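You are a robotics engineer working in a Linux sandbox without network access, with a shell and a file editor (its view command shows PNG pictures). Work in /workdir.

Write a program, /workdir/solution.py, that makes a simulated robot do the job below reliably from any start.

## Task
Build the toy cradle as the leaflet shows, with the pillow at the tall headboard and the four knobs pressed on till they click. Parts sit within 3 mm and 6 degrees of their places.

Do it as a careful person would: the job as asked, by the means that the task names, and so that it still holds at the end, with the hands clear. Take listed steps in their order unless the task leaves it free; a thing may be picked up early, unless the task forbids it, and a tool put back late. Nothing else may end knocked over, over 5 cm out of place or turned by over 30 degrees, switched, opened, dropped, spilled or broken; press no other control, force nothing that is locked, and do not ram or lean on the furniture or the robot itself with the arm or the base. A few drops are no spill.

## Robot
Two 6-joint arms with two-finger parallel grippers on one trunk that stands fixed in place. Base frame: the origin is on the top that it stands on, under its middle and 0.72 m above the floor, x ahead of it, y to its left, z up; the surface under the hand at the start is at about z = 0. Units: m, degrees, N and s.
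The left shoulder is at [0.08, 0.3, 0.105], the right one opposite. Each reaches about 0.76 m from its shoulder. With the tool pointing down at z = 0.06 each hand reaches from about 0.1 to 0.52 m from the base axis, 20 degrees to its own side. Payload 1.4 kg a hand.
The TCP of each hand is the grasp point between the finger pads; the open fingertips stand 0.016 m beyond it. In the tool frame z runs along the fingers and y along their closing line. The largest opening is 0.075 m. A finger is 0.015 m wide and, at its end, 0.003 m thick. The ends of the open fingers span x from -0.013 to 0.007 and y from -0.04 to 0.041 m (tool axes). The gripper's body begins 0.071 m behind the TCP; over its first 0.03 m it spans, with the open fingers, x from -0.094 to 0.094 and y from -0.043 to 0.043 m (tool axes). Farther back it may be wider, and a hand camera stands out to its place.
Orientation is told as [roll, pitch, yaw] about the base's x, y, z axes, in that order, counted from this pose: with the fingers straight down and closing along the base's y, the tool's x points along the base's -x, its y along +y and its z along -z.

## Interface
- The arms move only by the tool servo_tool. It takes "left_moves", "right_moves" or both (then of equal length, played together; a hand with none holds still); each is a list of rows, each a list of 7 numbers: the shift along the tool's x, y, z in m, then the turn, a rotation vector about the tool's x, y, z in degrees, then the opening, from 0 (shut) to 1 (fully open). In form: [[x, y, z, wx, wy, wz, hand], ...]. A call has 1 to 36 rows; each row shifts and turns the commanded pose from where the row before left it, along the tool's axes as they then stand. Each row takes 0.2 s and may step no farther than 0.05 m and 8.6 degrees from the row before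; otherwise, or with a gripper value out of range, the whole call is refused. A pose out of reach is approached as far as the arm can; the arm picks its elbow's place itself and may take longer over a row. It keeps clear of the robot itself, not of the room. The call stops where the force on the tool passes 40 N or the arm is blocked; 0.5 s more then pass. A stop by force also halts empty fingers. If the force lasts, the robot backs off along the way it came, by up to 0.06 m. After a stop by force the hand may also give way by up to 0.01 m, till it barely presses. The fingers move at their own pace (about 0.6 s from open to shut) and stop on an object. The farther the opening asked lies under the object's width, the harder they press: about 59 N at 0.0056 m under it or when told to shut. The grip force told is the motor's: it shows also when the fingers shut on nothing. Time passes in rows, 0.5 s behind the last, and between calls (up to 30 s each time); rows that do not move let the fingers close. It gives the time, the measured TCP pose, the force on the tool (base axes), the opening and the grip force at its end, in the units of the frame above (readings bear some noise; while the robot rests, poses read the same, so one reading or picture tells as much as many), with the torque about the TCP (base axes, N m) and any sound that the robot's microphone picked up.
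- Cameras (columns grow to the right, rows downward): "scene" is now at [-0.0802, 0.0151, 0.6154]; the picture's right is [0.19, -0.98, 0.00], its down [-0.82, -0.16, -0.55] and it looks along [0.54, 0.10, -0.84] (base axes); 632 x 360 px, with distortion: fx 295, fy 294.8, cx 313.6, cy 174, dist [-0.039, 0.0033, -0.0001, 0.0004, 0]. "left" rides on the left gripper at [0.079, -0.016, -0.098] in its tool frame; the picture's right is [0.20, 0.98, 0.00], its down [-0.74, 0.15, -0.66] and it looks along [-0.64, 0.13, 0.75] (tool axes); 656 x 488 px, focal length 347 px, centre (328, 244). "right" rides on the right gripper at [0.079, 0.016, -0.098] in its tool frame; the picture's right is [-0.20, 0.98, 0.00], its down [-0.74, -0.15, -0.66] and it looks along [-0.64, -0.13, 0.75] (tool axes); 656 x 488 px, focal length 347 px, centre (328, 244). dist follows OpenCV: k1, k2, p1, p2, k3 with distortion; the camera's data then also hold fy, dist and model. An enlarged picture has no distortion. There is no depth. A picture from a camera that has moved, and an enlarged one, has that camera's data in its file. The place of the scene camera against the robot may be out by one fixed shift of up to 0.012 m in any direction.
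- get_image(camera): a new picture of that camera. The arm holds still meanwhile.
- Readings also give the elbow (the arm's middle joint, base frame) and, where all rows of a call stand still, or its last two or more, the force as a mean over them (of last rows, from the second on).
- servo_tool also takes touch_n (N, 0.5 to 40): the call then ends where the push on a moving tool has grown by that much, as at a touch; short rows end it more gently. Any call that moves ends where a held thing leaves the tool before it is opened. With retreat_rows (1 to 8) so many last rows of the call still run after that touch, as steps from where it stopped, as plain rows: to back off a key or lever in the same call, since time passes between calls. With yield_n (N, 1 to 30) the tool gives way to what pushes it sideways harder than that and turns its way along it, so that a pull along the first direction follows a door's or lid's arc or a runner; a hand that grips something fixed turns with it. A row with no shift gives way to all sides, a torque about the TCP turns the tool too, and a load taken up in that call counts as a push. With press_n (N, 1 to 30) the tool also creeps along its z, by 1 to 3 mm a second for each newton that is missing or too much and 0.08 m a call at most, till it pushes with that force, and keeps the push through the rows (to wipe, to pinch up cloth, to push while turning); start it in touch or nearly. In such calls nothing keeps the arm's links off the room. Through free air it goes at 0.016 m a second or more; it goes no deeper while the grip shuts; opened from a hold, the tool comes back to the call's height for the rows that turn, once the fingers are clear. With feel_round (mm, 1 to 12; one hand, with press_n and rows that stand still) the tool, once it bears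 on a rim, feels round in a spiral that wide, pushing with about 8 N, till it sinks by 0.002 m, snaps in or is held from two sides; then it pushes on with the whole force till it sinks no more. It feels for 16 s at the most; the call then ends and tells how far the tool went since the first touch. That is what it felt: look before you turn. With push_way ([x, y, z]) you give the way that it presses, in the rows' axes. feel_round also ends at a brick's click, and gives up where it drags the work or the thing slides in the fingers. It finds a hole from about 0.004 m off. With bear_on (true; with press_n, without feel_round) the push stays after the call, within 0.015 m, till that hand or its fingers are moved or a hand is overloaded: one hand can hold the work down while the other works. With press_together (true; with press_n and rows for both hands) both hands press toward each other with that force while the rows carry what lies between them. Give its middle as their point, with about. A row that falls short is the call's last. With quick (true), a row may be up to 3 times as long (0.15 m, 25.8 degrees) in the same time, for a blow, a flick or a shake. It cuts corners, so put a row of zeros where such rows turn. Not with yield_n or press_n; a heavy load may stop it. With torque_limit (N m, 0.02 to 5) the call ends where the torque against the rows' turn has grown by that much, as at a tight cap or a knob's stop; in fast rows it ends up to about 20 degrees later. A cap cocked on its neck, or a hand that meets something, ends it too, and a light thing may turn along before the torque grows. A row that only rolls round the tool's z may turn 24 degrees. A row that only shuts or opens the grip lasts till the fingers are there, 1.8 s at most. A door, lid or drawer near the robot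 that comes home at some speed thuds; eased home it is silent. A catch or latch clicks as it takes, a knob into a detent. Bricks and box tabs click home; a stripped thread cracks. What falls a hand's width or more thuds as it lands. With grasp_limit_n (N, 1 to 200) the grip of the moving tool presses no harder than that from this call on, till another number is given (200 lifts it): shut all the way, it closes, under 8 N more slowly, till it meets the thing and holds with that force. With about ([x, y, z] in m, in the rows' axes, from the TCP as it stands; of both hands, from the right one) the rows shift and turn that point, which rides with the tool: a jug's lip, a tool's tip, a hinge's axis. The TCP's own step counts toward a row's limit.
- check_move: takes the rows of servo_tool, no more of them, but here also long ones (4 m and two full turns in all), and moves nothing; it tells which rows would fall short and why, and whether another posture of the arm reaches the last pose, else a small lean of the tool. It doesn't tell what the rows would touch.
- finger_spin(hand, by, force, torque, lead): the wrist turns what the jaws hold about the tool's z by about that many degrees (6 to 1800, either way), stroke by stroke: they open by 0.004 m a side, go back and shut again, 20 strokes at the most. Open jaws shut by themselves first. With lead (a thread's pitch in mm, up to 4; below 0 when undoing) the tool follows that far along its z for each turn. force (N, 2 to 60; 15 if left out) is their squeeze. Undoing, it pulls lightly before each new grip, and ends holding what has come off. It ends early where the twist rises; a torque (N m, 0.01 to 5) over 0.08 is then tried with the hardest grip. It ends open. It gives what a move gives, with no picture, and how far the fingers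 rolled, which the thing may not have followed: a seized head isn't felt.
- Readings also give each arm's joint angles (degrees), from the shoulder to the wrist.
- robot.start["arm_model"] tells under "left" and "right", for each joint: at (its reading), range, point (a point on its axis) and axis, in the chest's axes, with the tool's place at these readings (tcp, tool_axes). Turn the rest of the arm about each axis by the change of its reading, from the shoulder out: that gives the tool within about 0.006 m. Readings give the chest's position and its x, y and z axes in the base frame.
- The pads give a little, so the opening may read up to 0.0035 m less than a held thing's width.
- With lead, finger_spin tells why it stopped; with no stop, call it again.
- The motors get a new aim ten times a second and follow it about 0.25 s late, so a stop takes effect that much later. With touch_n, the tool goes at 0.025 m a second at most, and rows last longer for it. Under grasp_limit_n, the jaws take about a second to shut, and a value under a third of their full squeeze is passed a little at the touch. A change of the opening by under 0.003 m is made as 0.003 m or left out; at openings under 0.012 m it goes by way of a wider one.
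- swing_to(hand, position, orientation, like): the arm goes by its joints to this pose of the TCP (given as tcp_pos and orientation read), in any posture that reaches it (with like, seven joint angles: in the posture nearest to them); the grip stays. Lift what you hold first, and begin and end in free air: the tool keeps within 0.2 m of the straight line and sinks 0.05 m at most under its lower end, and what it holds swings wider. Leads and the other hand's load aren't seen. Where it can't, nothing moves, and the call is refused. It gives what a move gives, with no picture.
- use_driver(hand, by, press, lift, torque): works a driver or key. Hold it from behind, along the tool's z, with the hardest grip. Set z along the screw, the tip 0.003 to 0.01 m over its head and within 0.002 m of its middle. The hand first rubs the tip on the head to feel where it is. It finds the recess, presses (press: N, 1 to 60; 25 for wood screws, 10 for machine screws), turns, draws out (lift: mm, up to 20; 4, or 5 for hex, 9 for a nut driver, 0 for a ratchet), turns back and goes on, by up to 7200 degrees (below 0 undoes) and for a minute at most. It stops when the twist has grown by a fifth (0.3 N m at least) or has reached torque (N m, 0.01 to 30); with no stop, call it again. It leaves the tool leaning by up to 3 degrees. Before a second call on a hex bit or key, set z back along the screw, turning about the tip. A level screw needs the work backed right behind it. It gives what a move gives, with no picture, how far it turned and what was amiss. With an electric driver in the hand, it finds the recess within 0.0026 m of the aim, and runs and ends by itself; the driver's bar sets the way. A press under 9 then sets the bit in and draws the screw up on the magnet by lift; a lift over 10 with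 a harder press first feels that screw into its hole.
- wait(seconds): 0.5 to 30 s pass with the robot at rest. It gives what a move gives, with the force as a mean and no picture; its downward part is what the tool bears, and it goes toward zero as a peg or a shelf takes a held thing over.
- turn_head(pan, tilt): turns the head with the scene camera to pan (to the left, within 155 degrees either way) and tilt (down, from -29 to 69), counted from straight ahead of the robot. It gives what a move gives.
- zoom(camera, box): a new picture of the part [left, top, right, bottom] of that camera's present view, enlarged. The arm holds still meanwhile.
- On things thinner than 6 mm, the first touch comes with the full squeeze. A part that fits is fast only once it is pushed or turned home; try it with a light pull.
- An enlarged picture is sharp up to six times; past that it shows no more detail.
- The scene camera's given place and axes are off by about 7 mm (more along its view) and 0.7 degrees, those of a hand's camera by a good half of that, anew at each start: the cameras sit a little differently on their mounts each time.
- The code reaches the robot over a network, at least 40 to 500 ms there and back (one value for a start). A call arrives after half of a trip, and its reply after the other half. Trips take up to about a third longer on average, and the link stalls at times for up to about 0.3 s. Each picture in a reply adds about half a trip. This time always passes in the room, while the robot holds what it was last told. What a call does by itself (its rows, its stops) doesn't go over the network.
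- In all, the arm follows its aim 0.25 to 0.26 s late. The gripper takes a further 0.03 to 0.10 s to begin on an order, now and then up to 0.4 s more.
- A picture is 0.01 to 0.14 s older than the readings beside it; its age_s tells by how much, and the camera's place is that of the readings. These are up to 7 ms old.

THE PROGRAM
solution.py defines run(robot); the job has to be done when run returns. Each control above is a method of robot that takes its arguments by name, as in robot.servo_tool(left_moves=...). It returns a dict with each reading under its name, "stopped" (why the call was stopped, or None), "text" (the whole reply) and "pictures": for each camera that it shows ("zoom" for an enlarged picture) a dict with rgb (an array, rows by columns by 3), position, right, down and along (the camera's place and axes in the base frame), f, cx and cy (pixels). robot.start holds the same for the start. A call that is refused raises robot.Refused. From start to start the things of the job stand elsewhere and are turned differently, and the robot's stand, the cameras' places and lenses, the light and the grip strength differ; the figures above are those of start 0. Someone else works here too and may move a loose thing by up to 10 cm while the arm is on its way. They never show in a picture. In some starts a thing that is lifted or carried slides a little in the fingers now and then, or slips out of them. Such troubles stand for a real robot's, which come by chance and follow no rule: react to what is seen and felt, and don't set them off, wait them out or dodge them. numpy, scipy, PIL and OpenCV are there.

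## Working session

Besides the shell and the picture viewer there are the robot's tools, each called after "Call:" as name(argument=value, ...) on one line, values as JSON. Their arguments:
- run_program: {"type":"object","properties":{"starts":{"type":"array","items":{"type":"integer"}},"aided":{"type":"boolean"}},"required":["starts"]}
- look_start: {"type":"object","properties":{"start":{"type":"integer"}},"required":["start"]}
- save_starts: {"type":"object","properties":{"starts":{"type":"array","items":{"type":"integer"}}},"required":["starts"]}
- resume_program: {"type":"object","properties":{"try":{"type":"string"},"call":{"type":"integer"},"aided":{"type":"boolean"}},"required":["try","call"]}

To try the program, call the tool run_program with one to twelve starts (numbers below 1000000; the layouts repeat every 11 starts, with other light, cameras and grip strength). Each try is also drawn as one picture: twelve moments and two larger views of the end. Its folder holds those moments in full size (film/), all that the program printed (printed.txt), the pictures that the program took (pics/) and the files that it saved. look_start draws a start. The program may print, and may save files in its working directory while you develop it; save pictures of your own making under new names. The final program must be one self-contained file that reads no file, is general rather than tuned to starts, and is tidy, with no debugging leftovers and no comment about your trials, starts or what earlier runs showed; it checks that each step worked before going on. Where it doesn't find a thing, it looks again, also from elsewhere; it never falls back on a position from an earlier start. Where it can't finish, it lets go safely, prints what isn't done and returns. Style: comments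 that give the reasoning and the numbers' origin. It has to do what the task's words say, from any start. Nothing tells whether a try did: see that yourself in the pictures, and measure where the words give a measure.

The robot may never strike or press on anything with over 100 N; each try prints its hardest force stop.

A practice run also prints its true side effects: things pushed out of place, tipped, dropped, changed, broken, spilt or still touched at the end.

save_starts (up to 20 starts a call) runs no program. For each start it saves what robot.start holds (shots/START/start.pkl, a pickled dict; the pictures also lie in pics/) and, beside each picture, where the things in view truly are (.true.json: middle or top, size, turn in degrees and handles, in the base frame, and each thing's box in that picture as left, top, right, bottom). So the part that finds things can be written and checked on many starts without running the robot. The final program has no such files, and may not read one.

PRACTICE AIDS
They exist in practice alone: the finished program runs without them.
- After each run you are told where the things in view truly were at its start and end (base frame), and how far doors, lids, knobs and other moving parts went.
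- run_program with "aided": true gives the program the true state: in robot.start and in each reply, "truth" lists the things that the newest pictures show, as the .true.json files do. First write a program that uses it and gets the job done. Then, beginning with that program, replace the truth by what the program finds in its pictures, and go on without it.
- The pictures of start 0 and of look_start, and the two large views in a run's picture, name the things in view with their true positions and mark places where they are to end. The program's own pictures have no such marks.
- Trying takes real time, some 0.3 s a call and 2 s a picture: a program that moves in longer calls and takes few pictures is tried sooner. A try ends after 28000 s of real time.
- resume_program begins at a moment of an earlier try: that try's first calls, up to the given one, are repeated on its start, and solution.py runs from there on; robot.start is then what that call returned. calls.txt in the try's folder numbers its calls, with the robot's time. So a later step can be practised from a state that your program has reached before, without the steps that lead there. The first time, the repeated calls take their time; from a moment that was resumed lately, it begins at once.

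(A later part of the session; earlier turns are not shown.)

```bash
cd /workdir && cat src/a_base.py src/b_shapes.py
```

```text
import math

import cv2
import numpy as np
from scipy.spatial import ConvexHull
from scipy.spatial.transform import Rotation

MM = 0.001
DEG = math.pi / 180


# ---------------------------------------------------------------- poses

def rot(vector):
    return cv2.Rodrigues(np.asarray(vector, float))[0]


def rotvec(matrix):
    return Rotation.from_matrix(matrix).as_rotvec()


def rx(angle):
    return rot([angle * DEG, 0, 0])


def ry(angle):
    return rot([0, angle * DEG, 0])


def rz(angle):
    return rot([0, 0, angle * DEG])


def frame(axes=np.eye(3), origin=(0, 0, 0)):
    pose = np.eye(4)
    pose[:3, :3], pose[:3, 3] = axes, origin
    return pose


def shift(x=0.0, y=0.0, z=0.0):
    return frame(origin=(x, y, z))


def inv(pose):
    return frame(pose[:3, :3].T, -pose[:3, :3].T @ pose[:3, 3])


def apply(pose, points):
    return np.asarray(points) @ pose[:3, :3].T + pose[:3, 3]


def twist(pose):
    """A small pose as six numbers: its shift and its rotation vector."""
    return np.r_[pose[:3, 3], rotvec(pose[:3, :3])]


def untwist(six):
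    return frame(rot(six[3:]), six[:3])


def adjoint(pose):
    """Turns a twist about `pose` into one about the frame that the pose is given in."""
    axes = pose[:3, :3]
    return np.block([[axes, np.cross(pose[:3, 3], axes.T).T], [np.zeros((3, 3)), axes]])


def blend(start, end, part):
    return start @ untwist(part * twist(inv(start) @ end))


def norm(vector):
    return float(np.linalg.norm(vector))


def heading(vector):
    return math.atan2(vector[1], vector[0]) / DEG


def lean(pose):
    """Degrees between a pose's z and the vertical."""
    return math.acos(np.clip(pose[2, 2], -1, 1)) / DEG


def spread(mm, degrees):
    """Standard deviations of a twist, from mm and degrees (one number or three)."""
    return np.r_[np.ones(3) * mm * MM, np.ones(3) * degrees * DEG]


# ---------------------------------------------------------------- the arms

# Lengths, the forearm's built-in bend and the joint ranges are those of robot.start["arm_model"].
SIDE = {"left": 1, "right": -1}
UPPER_ARM, FOREARM, WRIST, BEND, SHOULDER_OUT = 0.264, 0.25224, 0.074, 13.76, 0.02
WRIST_IN_TOOL = np.array([-0.044, 0, -0.1663])
RANGES = np.array([[-148, 173], [-88, 118], [2, 175], [-88, 88], [2, 178], [-118, 118]])
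DOWN = np.diag([-1.0, 1, -1])


def arm_base(hand):
    return np.array([0.06, 0.3 * SIDE[hand], 0.1053])


def forward(hand, joints):
    side = SIDE[hand]
    a, b, c, d, e, f = joints
    slopes = np.array([b, b + c - BEND, b + c + d]) * DEG
    links = np.array([UPPER_ARM, FOREARM, WRIST])
    plane = rz(-side * a)
    wrist = arm_base(hand) + plane @ [SHOULDER_OUT + links @ np.sin(slopes), 0, links @ np.cos(slopes)]
    axes = plane @ ry(b + c + d - 180) @ rx(side * (e - 90)) @ rz(side * f) @ DOWN
    return frame(axes, wrist - axes @ WRIST_IN_TOOL)


def inverse(hand, pose):
    """Elbow-up joint angles for a tool pose; the arm stretched toward it if it is too far."""
    side = SIDE[hand]
    wrist = apply(pose, WRIST_IN_TOOL) - arm_base(hand)
    bearing = heading(wrist)
    m = rz(-bearing) @ pose[:3, :3] @ DOWN
    roll = math.asin(min(1, max(-1, -m[1, 2])))
    pitch, spin = math.atan2(m[0, 2], m[2, 2]), math.atan2(m[1, 0], m[1, 1])
    out = math.hypot(wrist[0], wrist[1]) - SHOULDER_OUT + WRIST * math.sin(pitch)
    up = wrist[2] + WRIST * math.cos(pitch)
    k = min(1, max(-1, (out * out + up * up - UPPER_ARM ** 2 - FOREARM ** 2) / (2 * UPPER_ARM * FOREARM)))
    b = (math.atan2(out, up) - math.atan2(FOREARM * math.sqrt(1 - k * k), UPPER_ARM + FOREARM * k)) / DEG
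    c = math.acos(k) / DEG + BEND
    return np.array([-side * bearing, b, c, pitch / DEG + 180 - b - c, 90 + side * roll / DEG, side * spin / DEG])


def leeway(joints):
    """Degrees to the nearest joint end; an elbow within 20 degrees of straight counts as one."""
    return min((joints - RANGES[:, 0]).min(), (RANGES[:, 1] - joints).min(), joints[2] - BEND - 20)


def tool(origin, yaw=0.0, tilt=0.0):
    """Tool pose with the camera looking toward `yaw` and the fingers tilted that way from straight down."""
    return frame(rz(yaw) @ ry(-tilt) @ DOWN, origin)


def camera_mount(hand):
    """The hand camera (right, down, along) in the tool frame, as the robot tells it."""
    side = SIDE[hand]
    axes = np.array([[0.2035 * side, 0.9792, 0], [-0.739, 0.153 * side, -0.656], [-0.6425, 0.133 * side, 0.7548]])
    return frame(Rotation.from_matrix(axes.T).as_matrix(), [0.0787, -0.0167 * side, -0.097])


# ---------------------------------------------------------------- shapes

TABLE, WOOD, PINK, WHITE, BROWN, FOAM, DARK, HOLE = range(8)


class Solid:
    """A convex piece of one colour, given by its corners in mm. Vague ones only hide and obstruct."""

    def __init__(self, corners, colour, vague=False):
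        hull = ConvexHull(np.asarray(corners, float) * MM)
        self.colour, self.vague = colour, vague
        self.corners = hull.points[hull.vertices]
        self.low, self.high, self.centre = hull.min_bound, hull.max_bound, self.corners.mean(0)
        self.radius = np.linalg.norm(self.corners - self.centre, axis=1).max()
        self.planes = np.unique(hull.equations.round(7), axis=0)
        face = np.repeat(np.arange(len(hull.simplices)), 3)
        other = hull.neighbors.ravel()
        ends = hull.simplices[:, [[1, 2], [2, 0], [0, 1]]].reshape(-1, 2)
        keep = (face < other) & ((hull.equations[face, :3] * hull.equations[other, :3]).sum(1) < 0.99999)
        self.edges = hull.points[ends[keep]]
        self.sides = np.stack([hull.equations[face[keep]], hull.equations[other[keep]]], 1)
        # Points along the edges, about 4 mm apart (more on large pieces), to test for collisions.
        spacing = max(4 * MM, self.radius / 15)
        points = np.vstack([np.linspace(a, b, 2 + int(2 * norm(b - a) / spacing)) for a, b in self.edges])
        self.skin = points[np.unique(np.floor(points / spacing), axis=0, return_index=True)[1]]

    def outline(self, eye):
        """The edges between a face that the eye sees and one that it doesn't."""
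        facing = self.sides @ np.r_[eye, 1] > 0
        return self.edges[facing[:, 0] != facing[:, 1]]

    def entry(self, eye, rays):
        """How far along each unit ray the solid begins (inf on a miss)."""
        found = np.full(len(rays), np.inf)
        to_centre = self.centre - eye
        near = np.flatnonzero(to_centre @ to_centre - (rays @ to_centre) ** 2 < self.radius ** 2)
        if len(near):
            rate = rays[near] @ self.planes[:, :3].T + 1e-12
            cross = -(self.planes @ np.r_[eye, 1]) / rate
            first, last = np.where(rate < 0, cross, -np.inf).max(1), np.where(rate > 0, cross, np.inf).min(1)
            found[near] = np.where((first < last) & (first > 0), first, np.inf)
        return found

    def gap(self, points):
        """A lower bound on each point's distance to the solid (negative inside)."""
        return (points @ self.planes[:, :3].T + self.planes[:, 3]).max(1)


def block(centre, size, colour, bevel=0.0, vague=False, rounded=False):
    """A box standing on `centre`, with its edges taken off by `bevel`, or rounded to that radius."""
    signs = np.array([[x, y, z] for x in (-1, 1) for y in (-1, 1) for z in (-1, 1)])
    ways = signs[1:] > 0 if rounded else np.eye(3)
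    corners = [signs * (np.array(size) / 2 - bevel * (1 - way / norm(way))) for way in ways]
    return Solid(np.vstack(corners) + centre + [0, 0, size[2] / 2], colour, vague)


def turned(profile, colour, x=0.0, y=0.0):
    """A convex turned piece from (radius, height) pairs."""
    angles = np.arange(32) * math.pi / 16
    return Solid([[x + r * math.cos(a), y + r * math.sin(a), z] for r, z in profile for a in angles], colour)


def slab(outline, x, thickness, colour, vague=False):
    """A plate across x, from the (y, z) corners of one half."""
    return Solid([[x + s * thickness / 2, t * y, z] for y, z in outline for s in (-1, 1) for t in (-1, 1)],
                 colour, vague)


def hole(radius, x, y, z):
    return turned([(radius, z), (radius, z + 0.02)], HOLE, x, y)


def pegs(y, top):
    """The 8 mm peg under a post or spindle and the 6.6 mm peg on it; both end in a chamfer."""
    return [turned([(2.8, -11), (4, -9.8), (4, 0)], WOOD, 0, y),
            turned([(3.3, 66), (3.3, top - 1.1), (2.2, top)], WOOD, 0, y)]


def end_board(outline):
    posts = [block((0, y, 0), (14, 14, 66), WHITE, 0.6) for y in (-45, 45)]
    return posts + pegs(-45, 85) + pegs(45, 85) + [slab(outline, 0, 7, WHITE)]


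def finger(side):
    """A finger, a wedge with its pad in the tool's plane y = 0: levels of (z, far x, inner y, outer y)."""
    levels = [(16, -5, 0, 2.7), (-11, -29, 0, 7.55), (-36, -55, 2, 18), (-44, -64, 2, 22), (-68, -96, 2, 24)]
    return [Solid([[x, side * y, z] for z, far, inner, outer in levels[k:k + 2] for x in (5.5, far)
                   for y in (inner, outer)], DARK, vague=k > 0) for k in range(4)]


# All sizes in mm, measured in enlarged pictures. A part's origin is the middle of the face it rests
# on in the finished cradle, and its x runs along the cradle, toward the headboard.
HOLE_X, HOLE_Y = (-84, -28, 28, 84), 45
SHAPES = {
    "floor": [block((0, 0, 20.2), (192, 112, 15.8), WOOD)]
    + [slab([(78, 20), (78, 14), (60, 5), (40, 0)], x, 12, WOOD, vague=True) for x in (-68, 68)]
    + [hole(4.2, x, y, 36) for x in HOLE_X for y in (-HOLE_Y, HOLE_Y)],
    "holder": [block((0, 0, 0.2), (186, 120, 15.8), BROWN)],
    "headboard": end_board([(38, 7), (38, 54), (31, 68), (24, 77.5), (16, 82.5), (8, 85.3), (0, 86)]),
    "footboard": end_board([(38, 7), (38, 53.5), (20, 55.3), (0, 56)]),
    "spindle": pegs(0, 74) + [turned([(7, 0), (7, 5), (5.3, 9)], PINK), turned([(5.3, 57), (7, 61), (7, 66)], PINK),
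                              turned([(5.3, 9), (7.55, 22), (7.55, 44), (5.3, 57)], PINK)],
    "mattress": [block((0, 0, 0), (148, 58, 16), FOAM, 3.5, rounded=True),
                 block((53, 0, 16), (34, 46, 10), WHITE, 3.5, rounded=True)],
    "rail": [block((0, 0, 0.2), (190, 16.1, 9.8), WHITE)] + [hole(3.75, x, 0, 10) for x in HOLE_X],
    "knob": [turned([(8.45, 0), (8.45, 8)], PINK),
             turned([(8.3, 8), (10, 13.4), (10, 18.8), (8.8, 20.8), (4, 24)], PINK)],
    # An A3 sheet leaning back on a prop; the origin is the middle of its lower edge.
    "leaflet": [Solid([[x + t, y, z] for x, z in ((0, 0), (154, 258)) for y in (-210, 210) for t in (0, 1)], WHITE),
                Solid([[x, y, z] for x, z in ((6, 0), (156, 250), (193, 0)) for y in (-205, 205)], WHITE, vague=True)],
    "finger+": finger(1),
    "finger-": finger(-1),
    # The gripper's body, the wrist, and the camera on its boom.
    "palm": [block(centre, size, DARK, vague=True) for centre, size in (
        ((-44, 0, -101), (104, 110, 35)), ((-44, 0, -210), (70, 70, 110)), ((30, 0, -135), (90, 50, 25)))]
    + [Solid([[x, y, z] for x, z in ((95, -80), (61, -110), (78, -131), (112, -100)) for y in (-40, 40)], DARK, vague=True)],
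    "link": [block((0, 0, -30), (85, 85, 320), DARK, 15, vague=True)],
    "foot": [block((0, 0, 0), (110, 110, 130), DARK, 15, vague=True), block((0, 0, 0), (75, 200, 6), DARK, vague=True)],
    "mast": [block((-20, 0, 0), (110, 100, 45), DARK, 10, vague=True), block((-30, 0, 0), (80, 60, 300), DARK, vague=True)],
}


class Body:
    """Some solids at a pose."""

    def __init__(self, solids, pose):
        self.solids, self.pose = solids, pose

    def moved(self, move):
        return Body(self.solids, move @ self.pose)

    def corners(self):
        return apply(self.pose, np.vstack([solid.corners for solid in self.solids]))


def skin(bodies):
    return np.vstack([apply(body.pose, solid.skin) for body in bodies for solid in body.solids if solid.colour != HOLE])


def clearance(points, bodies, enough):
    """The least distance from the points to the bodies, up to `enough`."""
    for body in bodies:
        corners = body.corners()
        close = points[((points > corners.min(0) - enough) & (points < corners.max(0) + enough)).all(1)]
        own = apply(inv(body.pose), close)
        for solid in body.solids if len(own) else []:
            near = own[((own > solid.low - enough) & (own < solid.high + enough)).all(1)]
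            if len(near) and solid.colour != HOLE:
                enough = min(enough, solid.gap(near).min())
        if enough < 0:
            break
    return enough


class Obstacles:
    def __init__(self, bodies):
        self.bodies, self.points = bodies, skin(bodies)

    def gap(self, load, poses, enough):
        """How near some bodies in the tool's frame come to the obstacles over these tool poses.

        Edges are tried against solids both ways round, as a peg can pierce a face between its edges.
        """
        own = skin(load)
        moved = np.vstack([apply(pose, own) for pose in poses])
        enough = clearance(moved, self.bodies, enough)
        near = self.points[((self.points > moved.min(0) - enough) & (self.points < moved.max(0) + enough)).all(1)]
        return enough if enough < 0 else clearance(np.vstack([apply(inv(pose), near) for pose in poses]), load, enough)


def gripper(pose, width):
    return [Body(SHAPES["finger+"], pose @ shift(y=width / 2)), Body(SHAPES["finger-"], pose @ shift(y=-width / 2)),
            Body(SHAPES["palm"], pose)]


def links(hand, joints):
    """An arm's foot, upper arm and forearm."""
    plane = frame(rz(-SIDE[hand] * joints[0]), arm_base(hand)) @ shift(x=SHOULDER_OUT)
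    upper = plane @ frame(ry(joints[1]))
    fore = upper @ frame(ry(joints[2] - BEND), (0, 0, UPPER_ARM))
    return [Body(SHAPES["foot"], shift(*arm_base(hand)[:2])), Body(SHAPES["link"], upper), Body(SHAPES["link"], fore)]


def cast(bodies, eye, rays):
    """Distance to the first solid on each unit ray, and its colour."""
    depth, colour = np.full(len(rays), np.inf), np.full(len(rays), TABLE)
    for body in bodies:
        own_eye, own_rays = apply(inv(body.pose), eye), rays @ body.pose[:3, :3]
        for solid in body.solids:
            entry = solid.entry(own_eye, own_rays)
            nearer = entry < depth
            depth[nearer], colour[nearer] = entry[nearer], solid.colour
    return depth, colour
```

```bash
cd /workdir && cat src/c_sight.py src/d_belief.py
```

```text
# ---------------------------------------------------------------- pictures

# Hue as (log red/green, log blue/green), which shading hardly changes: each colour's mean, and how
# far it strays across and along the line from grey to it.
HUES = {TABLE: (-0.15, 0.09, 0.05, 0.09), FOAM: (-0.13, 0.06, 0.05, 0.08), WOOD: (0.20, -0.50, 0.055, 0.17),
        PINK: (0.44, -0.01, 0.09, 0.17), WHITE: (0.04, -0.10, 0.05, 0.10), BROWN: (0.33, -0.42, 0.06, 0.13),
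        DARK: (0.03, -0.07, 0.06, 0.10)}


def step(value, width):
    return 0.5 + 0.5 * np.tanh(value / width)


def shades(rgb):
    """Hue and log brightness; the 8 keeps the grain of black pixels from counting as colour."""
    lifted = rgb + 8
    return np.stack([np.log(lifted[..., 0] / lifted[..., 1]), np.log(lifted[..., 2] / lifted[..., 1]),
                     np.log(lifted.mean(-1))], -1)


def lookup(image, pixels):
    flat = pixels.reshape(-1, 2)
    padded = np.zeros(((len(flat) // 512 + 1) * 512, 2), np.float32)
    padded[:len(flat)] = flat
    values = cv2.remap(image, padded.reshape(-1, 512, 2), None, cv2.INTER_LINEAR, borderMode=cv2.BORDER_REPLICATE)
    return values.reshape(len(padded), -1)[:len(flat)].reshape(pixels.shape[:-1] + image.shape[2:])


class Shot:
    """A picture without distortion, and the pose of its camera."""

    def __init__(self, picture, pose):
        self.pose, self.f = pose, picture["f"]
        # Pixel (0, 0) has its middle at (0.5, 0.5) in the camera's data.
        self.middle = np.array([picture["cx"], picture["cy"]]) - 0.5
        self.rgb = cv2.GaussianBlur(picture["rgb"].astype(np.float32), (0, 0), 0.7)
        self.size = np.array(self.rgb.shape[1::-1])
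        self.shades = shades(self.rgb)
        # Exposure differs from picture to picture, so brightness counts from that of the blue top.
        blue = self.shades[self.shades[..., 1] - self.shades[..., 0] > 0.15]
        self.level = np.median(blue[:, 2] if len(blue) > 500 else self.shades[..., 2])
        self.maps = {}

    def project(self, points):
        local = apply(inv(self.pose), points)
        depth = np.maximum(local[..., 2:], 0.005)
        return local[..., :2] / depth * self.f + self.middle, depth[..., 0]

    def rays(self, pixels):
        local = np.c_[(np.atleast_2d(pixels) - self.middle) / self.f, np.ones(len(np.atleast_2d(pixels)))]
        return local / np.linalg.norm(local, axis=1)[:, None] @ self.pose[:3, :3].T

    def at_height(self, pixels, z):
        rays, eye = self.rays(pixels), self.pose[:3, 3]
        return eye + rays * ((z - eye[2]) / np.minimum(rays[:, 2], -0.01))[:, None]

    def shows(self, pixels, border=0):
        return ((pixels > border) & (pixels < self.size - 1 - border)).all(-1)

    def likeness(self, colour, shade):
        """0 to 1: how well these shades suit a colour."""
        u, v, across, along = HUES[colour]
        way = np.array([u, v]) / math.hypot(u, v)
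        du, dv, light = shade[..., 0] - u, shade[..., 1] - v, shade[..., 2] - self.level
        off = ((du * way[0] + dv * way[1]) / along) ** 2 + ((du * way[1] - dv * way[0]) / across) ** 2
        hue = 1 / (1 + (off / 3) ** 2)
        if colour == WHITE:
            return hue * step(light + 0.15, 0.25)
        if colour == DARK:
            return hue * step(-0.15 - light, 0.25)
        if colour == FOAM:
            return hue * step(light - 0.1, 0.3)
        return hue

    def map(self, colour, blur=0):
        if (colour, blur) not in self.maps:
            self.maps[colour, blur] = (cv2.GaussianBlur(self.map(colour), (0, 0), blur) if blur else
                                       self.likeness(colour, self.shades).astype(np.float32))
        return self.maps[colour, blur]


class Marks:
    """Points along the visible outlines (`length` pixels) of some bodies, with outward normals and colours."""

    def __init__(self, shot, bodies, others, spacing=4.0, most=500):
        self.shot, eye = shot, shot.pose[:3, 3]
        ends, centres, colours, holes = [], [], [], []
        for body in bodies:
            own_eye = apply(inv(body.pose), eye)
            for solid in body.solids:
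                if not solid.vague:
                    edges = apply(body.pose, solid.outline(own_eye))
                    ends.append(edges)
                    centres += [apply(body.pose, solid.centre)] * len(edges)
                    # A hole's rim is an edge of the face around it, with something darker beyond.
                    colours += [body.solids[0].colour if solid.colour == HOLE else solid.colour] * len(edges)
                    holes += [solid.colour == HOLE] * len(edges)
        ends = np.vstack(ends)
        pixels, depth = shot.project(ends)
        along = pixels[:, 1] - pixels[:, 0]
        length = np.linalg.norm(along, axis=1) * (depth.min(1) > 0.02)
        total = np.cumsum(length)
        spacing = max(spacing, total[-1] / 5000)
        at = np.arange(spacing / 2, total[-1], spacing)
        edge = np.searchsorted(total, at)
        part = ((total[edge] - at) / length[edge])[:, None]
        points = ends[edge, 0] * part + ends[edge, 1] * (1 - part)
        pixels, depth = shot.project(points)
        normals = along[edge][:, ::-1] * [1, -1] / length[edge, None]
        normals *= np.sign(((pixels - shot.project(np.array(centres)[edge])[0]) * normals).sum(1))[:, None]
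        colours, holes = np.array(colours)[edge], np.array(holes)[edge]
        keep = np.flatnonzero(shot.shows(pixels, 3))
        in_view, keep = len(keep) * spacing, keep[::1 + len(keep) // (3 * most)]
        # A mark counts if nothing hides it and another colour lies just beyond it.
        n, distance = len(keep), np.linalg.norm(points[keep] - eye, axis=1)
        probes = np.vstack([pixels[keep] + side * normals[keep] for side in (-0.3, 2.0)])
        hit, seen = cast(list(bodies) + list(others), eye, shot.rays(probes))
        own = np.where(holes[keep], HOLE, colours[keep])
        good = (seen[:n] == own) & (hit[:n] > distance - 0.004) & (seen[n:] != own)
        good &= (hit[n:] > distance - 0.003) | (seen[n:] != DARK)
        self.length, keep = in_view * good.sum() / max(n, 1), keep[good]
        keep = keep[::1 + len(keep) // most]
        self.points, self.colours, self.holes = points[keep], colours[keep], holes[keep]
        self.normals = normals[keep] * np.where(self.holes, -1, 1)[:, None]

    def __len__(self):
        return len(self.points)

    def contrast(self, points, blur):
        """For sets of moved marks: how much more of their colour lies inside than outside."""
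        pixels = self.shot.project(points)[0]
        gain = np.zeros(pixels.shape[:-1])
        for colour in set(self.colours):
            mine, image = self.colours == colour, self.shot.map(colour, blur)
            out = self.normals[mine] * blur
            gain[:, mine] = lookup(image, pixels[:, mine] - out) - lookup(image, pixels[:, mine] + out)
        return gain * self.shot.shows(pixels)

    def edges(self, radius):
        """Candidate edges along each normal: their offsets in pixels, and how well each suits its mark."""
        shot = self.shot
        offsets = np.arange(-radius - 3, radius + 4)
        line = shot.project(self.points)[0][:, None] + offsets[:, None] * self.normals[:, None]
        sideways = self.normals[:, None, ::-1] * [1, -1]
        rgb = sum(lookup(shot.rgb, line + k * sideways) for k in (-1, 0, 1)) / 3
        shade = shades(rgb)
        slope = np.linalg.norm(rgb[:, 2:] - rgb[:, :-2], axis=2)
        before, here, after = slope[:, 1:-3], slope[:, 2:-2], slope[:, 3:-1]
        peak = (here >= before) & (here > after)
        exact = offsets[3:-3] + 0.5 * (after - before) / np.maximum(2 * here - before - after, 1e-6) * peak
        inner, outer = (shade[:, :-6] + shade[:, 1:-5]) / 2, (shade[:, 6:] + shade[:, 5:-1]) / 2
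        jump = (((inner - outer) * [1, 1, 0.6]) ** 2).sum(2)
        suits = np.zeros_like(jump)
        for colour in set(self.colours):
            mine = self.colours == colour
            inside, outside = shot.likeness(colour, inner[mine]), shot.likeness(colour, outer[mine])
            suits[mine] = np.sqrt(inside) * (1 - 0.7 * outside * ~self.holes[mine, None])
        suits[self.holes] *= step(inner[self.holes, :, 2] - outer[self.holes, :, 2] - 0.1, 0.08)
        return exact, peak * suits * jump / (jump + 0.1 ** 2)


class Fit:
    """Moves bodies together till their outlines lie on the edges in a shot.

    The move is a twist about `anchor` with the covariance `prior`. Afterwards `pose` is the moved
    anchor, `support` the share of marks that found an edge, `surprise` the move in standard
    deviations, and `information` and `pull` what the picture alone says about a further twist.
    """

    def __init__(self, shot, bodies, others, anchor, prior):
        self.shot, self.bodies, self.others, self.anchor = shot, bodies, others, anchor
        self.prior = prior + np.diag(spread(0.05, 0.02) ** 2)
        self.twist, self.support, self.surprise = np.zeros(6), 0.0, 0.0
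        self.search()
        for radius in (6, 3, 2):
            self.settle(radius)

    @property
    def pose(self):
        return self.anchor @ untwist(self.twist)

    def score(self):
        return self.support - 0.05 * max(0, self.surprise - 4)

    def beats(self, other):
        """Whether this fit explains clearly more of the outline, and not just by hiding what didn't match."""
        return (len(self.marks) >= 35 and self.score() > max(0.65, other.score() + 0.04 + 4 / len(self.marks))
                and (other.score() < 0.5 or self.support * self.marks.length > 1.05 * other.support * other.marks.length))

    def moved(self):
        return [body.moved(self.pose @ inv(self.anchor)) for body in self.bodies]

    def search(self):
        """A shrinking cloud of random moves finds the right valley on blurred colour maps."""
        random = np.random.default_rng(0)
        marks = Marks(self.shot, self.bodies, self.others, spacing=5, most=160)
        local, stiffness = apply(inv(self.anchor), marks.points), np.linalg.inv(self.prior)
        cloud = self.prior
        for _ in range(10 if len(marks) > 5 else 0):
            twists = self.twist + random.standard_normal((300, 6)) @ np.linalg.cholesky(cloud).T
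            turns = Rotation.from_rotvec(twists[:, 3:]).as_matrix()
            points = apply(self.anchor, local @ turns.transpose(0, 2, 1) + twists[:, None, :3])
            scatter = np.percentile((self.shot.project(points[:40])[0] * marks.normals).sum(2).std(0), 75)
            if scatter < 1.2:
                break
            score = marks.contrast(points, 2 ** int(np.clip(math.log2(scatter), 1, 4))).mean(1)
            best = twists[np.argsort(0.002 * (twists @ stiffness * twists).sum(1) - score)[:30]]
            self.twist, cloud = best.mean(0), 0.25 * cloud + 0.9 * np.cov(best.T)

    def settle(self, radius):
        """Weighted least squares on the edges within `radius` pixels, trusting nearer ones more and more."""
        shot, here = self.shot, self.pose
        self.marks = marks = Marks(shot, self.moved(), self.others)
        if len(marks) < 8:
            self.support = 0.0
            return
        pixels, depth = shot.project(marks.points)
        local = apply(inv(here), marks.points)
        rates = [((shot.project(apply(here @ untwist(1e-5 * axis), local))[0] - pixels) * marks.normals).sum(1) / 1e-5
                 for axis in np.eye(6)]
        # A third of a pixel for the picture and 0.15 mm for the shapes. Blur and glare also move all
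        # edges in or out alike, which would pass for distance; that is a seventh unknown.
        noise = np.hypot(0.35, 0.15 * MM * shot.f / depth)
        rates = np.array(rates + [0.6 * noise]).T
        offsets, suits = marks.edges(radius)
        stiffness, change = np.eye(7), np.zeros(7)
        stiffness[:6, :6] = np.linalg.inv(self.prior)
        for width in np.geomspace(radius / 2, 0.5, 7):
            miss = offsets - (rates @ change)[:, None]
            votes = suits * np.exp(-0.5 * miss ** 2 / (width ** 2 + noise ** 2)[:, None])
            strength = votes.sum(1)
            aim = (votes * offsets).sum(1) / (strength + 1e-9)
            # Neighbouring marks err together, so four count as one.
            weighted = rates.T * strength / (strength + 0.15) / noise ** 2 / 4
            information, pull = weighted @ rates, weighted @ aim
            change = np.linalg.solve(information + stiffness, pull - stiffness @ np.r_[self.twist, 0])
        share = information[:6, 6] / (information[6, 6] + 1)
        self.information = information[:6, :6] - np.outer(share, information[6, :6])
        self.pull = pull[:6] - share * pull[6] - self.information @ change[:6]
        self.twist = twist(untwist(self.twist) @ untwist(change[:6]))
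        self.surprise = math.sqrt(self.twist @ stiffness[:6, :6] @ self.twist)
        self.hits = strength > 0.15
        self.support = float(self.hits.mean())

    def fill(self):
        """How much of the area that the bodies should show has their colour."""
        shot, bodies = self.shot, self.moved()
        corners = np.clip(shot.project(np.vstack([body.corners() for body in bodies]))[0], 0, shot.size - 1)
        pixels = np.random.default_rng(0).uniform(corners.min(0), corners.max(0), (1500, 2))
        eye, rays = shot.pose[:3, 3], shot.rays(pixels)
        depth, colours = cast(bodies, eye, rays)
        seen = (depth < cast(self.others, eye, rays)[0]) & (colours != HOLE)
        votes = [lookup(shot.map(colour), pixels[seen & (colours == colour)]) for colour in set(colours[seen])]
        return float((np.concatenate(votes) > 0.2).mean()) if votes else 0.0


# ---------------------------------------------------------------- what is known, and how well

class Belief:
    """One Kalman filter over all poses and calibrations. A pose errs by a twist in its own frame."""

    def __init__(self):
        self.value, self.slot, self.covariance = {}, {}, np.zeros((0, 0))

    def set(self, name, value, variance):
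        if name not in self.slot:
            self.slot[name] = len(self.covariance) + np.arange(len(variance))
            self.covariance = np.pad(self.covariance, (0, len(variance)))
        self.value[name] = value
        self.loosen(name, variance, keep=0)

    def loosen(self, name, variance, keep=1.0):
        slot = self.slot[name]
        self.covariance[slot] *= keep
        self.covariance[:, slot] *= keep
        self.covariance[np.ix_(slot, slot)] += variance

    @staticmethod
    def nudged(value, change):
        return value + change if value.ndim == 1 else value @ untwist(change)

    def rates(self, function, names):
        """How the pose that `function` gives twists with each unknown."""
        rates, back = np.zeros((6, len(self.covariance))), inv(function())
        for name in set(names):
            value, slot = self.value[name], self.slot[name]
            for column, axis in zip(slot, np.eye(len(slot))):
                self.value[name] = self.nudged(value, 1e-5 * axis)
                rates[:, column] = twist(back @ function()) / 1e-5
            self.value[name] = value
        return rates

    def doubt(self, function, names):
        rates = self.rates(function, names)
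        return rates @ self.covariance @ rates.T

    def observe(self, function, names, fit):
        """Takes in a fit of the pose that `function` gives; repeated, as first errors are large."""
        # However many pixels agree, one picture is not trusted to better than this.
        damping = np.linalg.inv(np.eye(6) + fit.information @ np.diag(spread(0.1, 0.08) ** 2))
        information, pull = damping @ fit.information, damping @ fit.pull
        seen, start, change = inv(fit.shot.pose) @ fit.pose, dict(self.value), np.zeros(len(self.covariance))
        for _ in range(3 if norm(fit.twist[3:]) > DEG else 1):
            rates = self.rates(function, names)
            reach = self.covariance @ rates.T
            gain = reach @ np.linalg.inv(np.eye(6) + information @ rates @ reach)
            change = gain @ (pull - information @ (twist(inv(seen) @ function()) - rates @ change))
            self.value = {name: self.nudged(value, change[self.slot[name]]) for name, value in start.items()}
        shrunk = self.covariance - gain @ information @ reach.T
        self.covariance = (shrunk + shrunk.T) / 2


class Placed:
    """Something with an uncertain pose, in the room or on its parent."""

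    def __init__(self, belief, parent, local, sigma):
        self.belief = belief
        self.put(parent, local, sigma)

    def put(self, parent, local, sigma):
        self.parent = parent
        self.belief.set(self, untwist(twist(local)), np.zeros((6, 6)))
        self.loosen(sigma)

    def loosen(self, sigma):
        """Adds doubt along the parent's axes, turning about the pivot."""
        local = self.belief.value[self]
        carry = adjoint(inv(local) @ shift(*self.pivot()))
        self.belief.loosen(self, carry @ np.diag(sigma ** 2) @ carry.T)

    def pivot(self):
        return self.local()[:3, 3]

    def local(self):
        return self.belief.value[self]

    def pose(self):
        return self.parent.pose() @ self.local() if self.parent else self.local()

    def names(self):
        return [self] + (self.parent.names() if self.parent else [])


class Thing(Placed):
    """A part, the cradle's floor, the holder or a leaflet. `seat` is the place in the cradle that it has taken."""

    def __init__(self, belief, kind, parent, local, sigma):
        self.kind, self.solids, self.found, self.seat, self.grip = kind, SHAPES[kind], parent is not None, None, None
        super().__init__(belief, parent, local, sigma)

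    def known(self):
        return self.found and (not isinstance(self.parent, Thing) or self.parent.found)

    def held(self):
        return isinstance(self.parent, Arm)

    def pivot(self):
        return PINCH if self.held() else super().pivot()

    def body(self):
        return Body(self.solids, self.pose())


class Camera(Placed):
    def __init__(self, robot, name, belief, parent, local, sigma):
        super().__init__(belief, parent, local, sigma)
        self.robot, self.name, self.lens = robot, name, robot.start["pictures"][name]
        self.size = np.array(self.lens["rgb"].shape[1::-1])

    def whole(self):
        """The scene camera's lens distorts, but not in an enlargement, even of the whole view."""
        if self.parent:
            return Shot(self.robot.get_image(camera=self.name)["pictures"][self.name], self.pose())
        return self.zoom(np.zeros(2), self.size)

    def zoom(self, low, high):
        reply = self.robot.zoom(camera=self.name, box=[float(edge) for edge in (*low, *high)])
        return Shot(reply["pictures"]["zoom"], self.pose())

    def close_up(self, points, margin):
        """A picture of these points and `margin` around them, enlarged at most the six times that stay sharp."""
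        local = apply(inv(self.pose()), points)
        flat = local[:, :2] / np.maximum(local[:, 2:], 0.02)
        square = np.minimum((flat ** 2).sum(1, keepdims=True), 2)
        k1, k2 = self.lens.get("dist", (0, 0))[:2]
        pixels = flat * (1 + k1 * square + k2 * square ** 2) * self.lens["f"] + [self.lens["cx"], self.lens["cy"]]
        pixels = np.clip(pixels, 0, self.size)
        span = np.ptp(pixels, axis=0) + 2 * margin * self.lens["f"] / max(local[:, 2].mean(), 0.05)
        half = self.size / 2 * np.clip((span / self.size).max(), 1 / 6, 1)
        middle = np.clip((pixels.min(0) + pixels.max(0)) / 2, half, self.size - half)
        return self.zoom(middle - half, middle + half)
```

```bash
cd /workdir && cat src/e_arm.py src/f_world.py
```

```text
# ---------------------------------------------------------------- moving an arm

# How far each joint's command may stray before friction lets it follow, in degrees, and the joints'
# stiffness in N m a radian; both from the readings as small moves and presses are made.
STICTION = np.array([0.55, 1.1, 0.95, 0.8, 0.7, 0.75])
STIFFNESS = np.array([80, 80, 80, 10, 10, 10])
# With the elbow shaken against the other joints the fingertips stay nearly where they are.
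SHAKE = STICTION * [1, 1, -1, 1, 1, 1]
FULL_OPENING, FINGERTIP = 75 * MM, 16 * MM
FIRM, GENTLE = 200, 8
PINCH = np.array([0, 0, 8 * MM])


class Setback(Exception):
    """Something didn't go as planned; looking and planning anew may mend it."""


class Arm(Placed):
    """An arm's true tool pose is its readings, plus joint offsets and flex, plus a local remainder."""

    REMAINDER = spread(1.2, 0.25)

    def __init__(self, robot, hand, belief):
        super().__init__(belief, None, np.eye(4), self.REMAINDER)
        self.robot, self.hand = robot, hand
        # The readings are told to be 2 to 6 degrees off, most of it in the wrist. Flex is in degrees a metre.
        belief.set(hand, np.zeros(9), np.diag(np.array([0.6, 1.2, 1.5, 1.5, 1.5, 3, 2, 2, 3]) ** 2))
        self.camera = Camera(robot, hand, belief, self, camera_mount(hand), spread([3.5, 3.5, 3.5], 0.3))
        self.joints = self.command = self.reading(robot.start)
        self.width = self.opening = robot.start[hand + "_width"]
        self.sag, self.clicks, self.ceiling = np.zeros(6), 0, 0.0

    def reading(self, reply):
        axes = Rotation.from_euler("xyz", reply[self.hand + "_orientation"], degrees=True).as_matrix() @ DOWN
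        return inverse(self.hand, frame(axes, reply[self.hand + "_tcp_pos"]))

    def offsets(self, joints):
        """True less read angles; shoulder, elbow and wrist bend with the level length of what they carry."""
        known = self.belief.value[self.hand]
        slopes = (np.cumsum(joints[1:4]) - [0, BEND, 0]) * DEG
        levers = np.cumsum((np.array([UPPER_ARM, FOREARM, 0.15]) * np.sin(slopes))[::-1])[::-1]
        return known[:6] + np.r_[0, known[6:] * (levers - [0.4, 0.3, 0.05]), 0, 0]

    def pose_at(self, joints):
        return forward(self.hand, joints + self.offsets(joints)) @ self.local()

    def pose(self):
        return self.pose_at(self.joints)

    def aim(self, pose):
        """The readings at which the tool truly has this pose."""
        true = inverse(self.hand, pose @ inv(self.local()))
        return true - self.offsets(true - self.offsets(true))

    def names(self):
        return [self, self.hand]

    def pivot(self):
        return np.zeros(3)

    def bodies(self):
        return gripper(self.pose(), self.width) + links(self.hand, self.joints)

    def note(self, reply, slack):
        """Takes in a reply. What was learnt of the remainder fades over 0.2 m or 60 degrees of travel."""
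        joints = self.reading(reply)
        travel = twist(inv(forward(self.hand, self.joints)) @ forward(self.hand, joints))
        keep = math.exp(-norm(travel[:3]) / 0.2 - norm(travel[3:]) / (60 * DEG))
        self.belief.value[self] = untwist(keep * twist(self.local()))
        self.belief.loosen(self, np.diag((1 - keep ** 2) * self.REMAINDER ** 2 + slack ** 2), keep)
        self.joints, self.width = joints, reply[self.hand + "_width"]
        self.clicks += "snap" in reply["text"] or "click" in reply["text"]

    def rows(self, start, end):
        """Rows from one command to another, evenly in the joints, within 35 mm and 7 degrees each."""
        count = 1
        while True:
            poses = [forward(self.hand, joints) for joints in np.linspace(start, end, count + 1)]
            steps = np.array([twist(inv(a) @ b) for a, b in zip(poses, poses[1:])]) / spread(1000, 1)
            excess = max(np.linalg.norm(steps[:, :3], axis=1).max() / 0.035, np.linalg.norm(steps[:, 3:], axis=1).max() / 7)
            if excess <= 1:
                return [step.tolist() + [min(1.0, self.opening / FULL_OPENING)] for step in steps]
            count = math.ceil(count * excess)

    def play(self, commands, slack=spread(0.7, 0.1), **options):
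        """Commands these joint angles in turn. `slack` is how far gear play may leave the tool from its reading."""
        rows = [row for a, b in zip([self.command] + commands, commands) for row in self.rows(a, b)]
        for first in range(0, len(rows), 36):
            reply = self.robot.servo_tool(**{self.hand + "_moves": rows[first:first + 36]}, **options)
            self.note(reply, slack)
            if reply["stopped"]:
                # A stop sets the command to the reading.
                self.command = self.joints
                raise Setback(reply["stopped"])
        self.command = commands[-1]

    def glide(self, path):
        """Goes through these readings, each joint's command led by its friction so that the tool keeps to them."""
        leads = STICTION * np.clip(np.diff([self.joints] + path, axis=0) / 0.3, -0.8, 0.8)
        self.play([joints + self.sag + lead for joints, lead in zip(path, leads)] + [path[-1] + self.sag + leads[-1]])

    def shake(self, joints, sizes):
        """Rocks the command about these angles, two rows to a side; the joints end up in the middle of their friction."""
        centre = joints + self.sag
        self.play([centre + SHAKE * size * (-1) ** k for k, size in enumerate(sizes) for _ in range(2)] + [centre] * 2,
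                  spread(0.25, 0.04))

    def settle(self, joints):
        """Comes to rest at these readings, to about half a millimetre once the sag here is known."""
        self.shake(joints, np.linspace(1.8, 0.5, 14))
        self.sag = self.sag + 0.65 * np.clip(joints - self.joints, -2, 2)

    def raised(self, joints, height):
        """These readings with the shoulder alone turned to lift the pinch by about `height`."""
        lever = norm(apply(forward(self.hand, joints), PINCH)[:2] - arm_base(self.hand)[:2]) - SHOULDER_OUT
        return joints - [0, height / lever / DEG, 0, 0, 0, 0]

    def lower(self, height):
        """Sinks by the shoulder alone, so friction keeps the other joints just where they have settled.

        If something is in the way, the push ends at about 3 N.
        """
        goal, command = self.raised(self.joints, -height)[1], self.command.copy()
        command[1] = goal + self.sag[1] + 0.5 * STICTION[1]
        for _ in range(4):
            self.play(list(np.linspace(self.command, command, 4)[1:]), spread(0.1, 0.02))
            if goal - self.joints[1] < 0.06:
                break
            command[1] += min(goal - self.joints[1], 0.45)

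    def wind_up(self, force):
        """How far the command must lead each joint for the pinch to exert this force and no other."""
        places = [apply(forward(self.hand, self.joints + 0.01 * axis), PINCH) for axis in np.eye(6)]
        levers = (np.array(places) - apply(forward(self.hand, self.joints), PINCH)) / (0.01 * DEG)
        return levers @ force / STIFFNESS / DEG

    def relax(self):
        self.play([self.joints + self.sag] * 2)

    def open(self, opening):
        self.opening = opening
        self.play([self.command], spread(0.1, 0.02))

    def shut(self, force):
        """A gentle grip closes slowly, so it gets more rows."""
        self.opening = 0.0
        self.play([self.command] * (1 if force == FIRM else 12), spread(0.1, 0.02), grasp_limit_n=force)


# ---------------------------------------------------------------- finding things and keeping track of them

# Where the boards and spindles stand in the holder, and how many of each part the leaflet lists.
IN_HOLDER = [("headboard", 71.2, 0), ("footboard", 21.1, 0)] + [("spindle", x, y) for x in (-29, -75) for y in (-30, 30)]
ON_TABLE = ["mattress", "rail", "rail", "knob", "knob", "knob", "knob"]
# Doubts as (x, y, z in mm; about x, y, z in degrees).
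IN_ITS_HOLE = spread(0.15, 0.15)
JUST_SPOTTED = spread([8, 8, 0.1], [0.05, 0.05, 5])
NUDGED = spread([3, 3, 0], [0, 0, 2])
SHOVED = spread([15, 15, 0], [0, 0, 10])
SLID = spread([5, 0.3, 5], [1, 10, 1])
# How much of its outline and area must match before a thing counts as found. Many small pink things
# pass for a knob in part, and a leaflet is white against a pale wall.
PROOF = {"knob": 0.85, "leaflet": 0.5}
# The grid on the table in which things are sought.
PLAN_CELL = 0.003
PLAN = np.stack(np.mgrid[-0.02:0.76:PLAN_CELL, -0.75:0.75:PLAN_CELL], -1)


class World:
    """The robot's cameras and arms, and the things they have seen."""

    def __init__(self, robot):
        self.robot, self.belief, self.sought = robot, Belief(), []
        self.arms = [Arm(robot, hand, self.belief) for hand in SIDE]
        self.told = np.eye(4)
        # Its place is told to be off by 7 mm, more along its view, and a fixed 12 mm at most, and by 0.7 degrees.
        self.scene = Camera(robot, "scene", self.belief, None, self.told, spread([9, 9, 14], 0.6))

    def turn_head(self, pan, tilt):
        """The camera's error turns along with it."""
        self.robot.turn_head(pan=pan, tilt=tilt)
        picture = self.robot.get_image(camera="scene")["pictures"]["scene"]
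        axes = Rotation.from_matrix(np.array([picture["right"], picture["down"], picture["along"]]).T).as_matrix()
        told, self.told = self.told, frame(axes, picture["position"])
        self.belief.value[self.scene] = self.told @ inv(told) @ self.scene.local()
        self.scene.loosen(spread(2, 0.2))

    @property
    def things(self):
        return [thing for thing in self.sought if thing.known()]

    def of_kind(self, kind):
        return [thing for thing in self.things if thing.kind == kind]

    def family(self, thing):
        """A thing and the parts that have their proper places on it."""
        return [thing] + [other for other in self.sought if other.parent is thing and (other.seat or thing.kind == "holder")]

    def bodies(self, but=()):
        return [Body(SHAPES["mast"], np.eye(4))] + [thing.body() for thing in self.things if thing not in but] + [
            body for arm in self.arms if arm not in but for body in arm.bodies()]

    def occluders(self, camera, but=()):
        """All that may hide something from a camera, which its own housing doesn't."""
        arm = camera.parent
        if not arm:
            return self.bodies(but)
        palm = Body(SHAPES["palm"][:1], arm.pose())
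        return self.bodies([arm, *but]) + [palm] + ([] if arm in but else arm.bodies()[:2])

    def measure(self, shot, camera, thing, extra=None):
        """Fits a thing and what sits on it, or an arm's fingers, allowing for the `extra` doubt."""
        kept = self.belief.covariance.copy()
        if extra is not None:
            thing.loosen(extra)
        prior = self.belief.doubt(lambda: inv(camera.pose()) @ thing.pose(), camera.names() + thing.names())
        self.belief.covariance, shot.pose = kept, camera.pose()
        group = [thing] if thing in self.arms else self.family(thing)
        bodies = thing.bodies()[:2] if thing in self.arms else [member.body() for member in group]
        return Fit(shot, bodies, self.occluders(camera, group), thing.pose(), prior)

    def accept(self, fit, camera, thing, extra=None):
        if extra is not None:
            thing.loosen(extra)
        self.belief.observe(lambda: inv(camera.pose()) @ thing.pose(), camera.names() + thing.names(), fit)

    def see(self, shot, camera, thing, extras=()):
        """Looks for a thing where it is expected, then with each of the wider doubts in turn.

        Returns whether the thing is there, or None if too little of it shows to tell.
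        """
        best, chosen = self.measure(shot, camera, thing), None
        if len(best.marks) < 20:
            return None
        for extra in extras:
            if best.score() < 0.8:
                fit = self.measure(shot, camera, thing, extra)
                if fit.beats(best):
                    best, chosen = fit, extra
        if best.score() < 0.5 or best.fill() < 0.6:
            return False
        self.accept(best, camera, thing, chosen)
        return True

    def close_up(self, camera, *things):
        points = np.vstack([member.body().corners() for thing in things for member in self.family(thing)])
        return camera.close_up(points, 0.02)

    def plan_view(self, shot, colour, height):
        """A colour's map as seen from above, at some height, without what known things hide."""
        pixels, depth = shot.project(np.dstack([PLAN, np.full(PLAN.shape[:2], height)]))
        image = shot.map(colour).copy()
        for body in self.bodies():
            for solid in body.solids:
                corners, ahead = shot.project(apply(body.pose, solid.corners))
                if ahead.min() > 0.05:
                    cv2.fillConvexPoly(image, cv2.convexHull(corners.clip(-9999, 9999).round().astype(np.int32)), 0)
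        return lookup(image, pixels) * shot.shows(pixels) * (depth > 0.02)

    def guesses(self, shot, bodies, flatten, yaws):
        """The poses on the table where the colours of these bodies stand out most, best first."""
        patches = {}
        for body in bodies:
            for solid in body.solids:
                if not solid.vague and solid.colour != HOLE and (solid.colour != WOOD or solid.radius > 0.05):
                    patches.setdefault(solid.colour, []).append(apply(body.pose, solid.corners) * flatten)
        views = {colour: self.plan_view(shot, colour, np.mean([np.ptp(c[:, 2]) * 0.7 + c[:, 2].min() for c in patch]))
                 for colour, patch in patches.items()}
        table = self.plan_view(shot, TABLE, 0)
        half = 6 + int(np.linalg.norm(np.vstack(sum(patches.values(), []))[:, :2], axis=1).max() / PLAN_CELL)
        best, best_yaw = np.full(table.shape, -1.0), np.zeros(table.shape)
        for yaw in yaws:
            masks = {colour: np.zeros((2 * half + 1,) * 2, np.uint8) for colour in patches}
            for colour, patch in patches.items():
                for corners in patch:
                    cells = ((corners @ rz(yaw).T)[:, 1::-1] / PLAN_CELL + half) * 16
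                    cv2.fillConvexPoly(masks[colour], cv2.convexHull(cells.astype(np.int32)), 1, shift=4)
            whole = np.maximum.reduce(list(masks.values()))
            ring = cv2.dilate(whole, np.ones((9, 9))) - cv2.dilate(whole, np.ones((3, 3)))
            score = 0.3 * cv2.filter2D(table, -1, ring / ring.sum(dtype=np.float32))
            for colour, mask in masks.items():
                score += cv2.filter2D(views[colour], -1, (mask / mask.sum() - ring / ring.sum()).astype(np.float32)) / len(masks)
            best_yaw[score > best] = yaw
            best = np.maximum(best, score)
        found = []
        for _ in range(6):
            cell = np.unravel_index(best.argmax(), best.shape)
            found.append((best[cell], frame(rz(best_yaw[cell]), (*PLAN[cell], 0))))
            cv2.circle(best, (int(cell[1]), int(cell[0])), max(7, half // 3), -1, -1)
        return found

    def add(self, kind, parent=None, local=np.eye(4), sigma=JUST_SPOTTED):
        self.sought.append(Thing(self.belief, kind, parent, local, sigma))
        return self.sought[-1]

    def confirm(self, camera, thing, poses, doubt, shot=None):
        """Tries a thing at some guessed poses near each other, in one enlarged picture."""
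        trials, known = [], [other.body() for other in self.things]
        for pose in poses:
            thing.put(None, pose, doubt)
            shot = shot or self.close_up(camera, thing)
            fit = self.measure(shot, camera, thing)
            trials.append((min(fit.support, fit.fill()) * (len(fit.marks) >= 20), fit, pose))
        score, fit, pose = max(trials, key=lambda trial: trial[0])
        if score < PROOF.get(thing.kind, 0.65) or clearance(skin(fit.moved()), known, 0) < -8 * MM:
            return False
        thing.put(None, pose, doubt)
        self.accept(fit, camera, thing)
        return True

    def seek(self, camera, overview, thing):
        """Finds a thing that stands on the table anew, with all that sits on it."""
        group, leaflet = self.family(thing), thing.kind == "leaflet"
        bodies = [member.body().moved(inv(thing.pose())) for member in group]
        overview.pose = camera.pose()
        # A leaflet faces the robot, and only its lower part has the table to both sides.
        guesses = self.guesses(overview, bodies, *(([0.7, 1, 0], range(-42, 43, 6)) if leaflet else (1, range(0, 360, 6))))
        for score, pose in guesses:
            poses = [pose, pose @ frame(rz(180))] if len(group) > 1 else [pose]
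            if score > 0.25 and self.confirm(camera, thing, poses, JUST_SPOTTED + SHOVED * leaflet, overview if leaflet else None):
                thing.found = True
                break
        return thing.found
```

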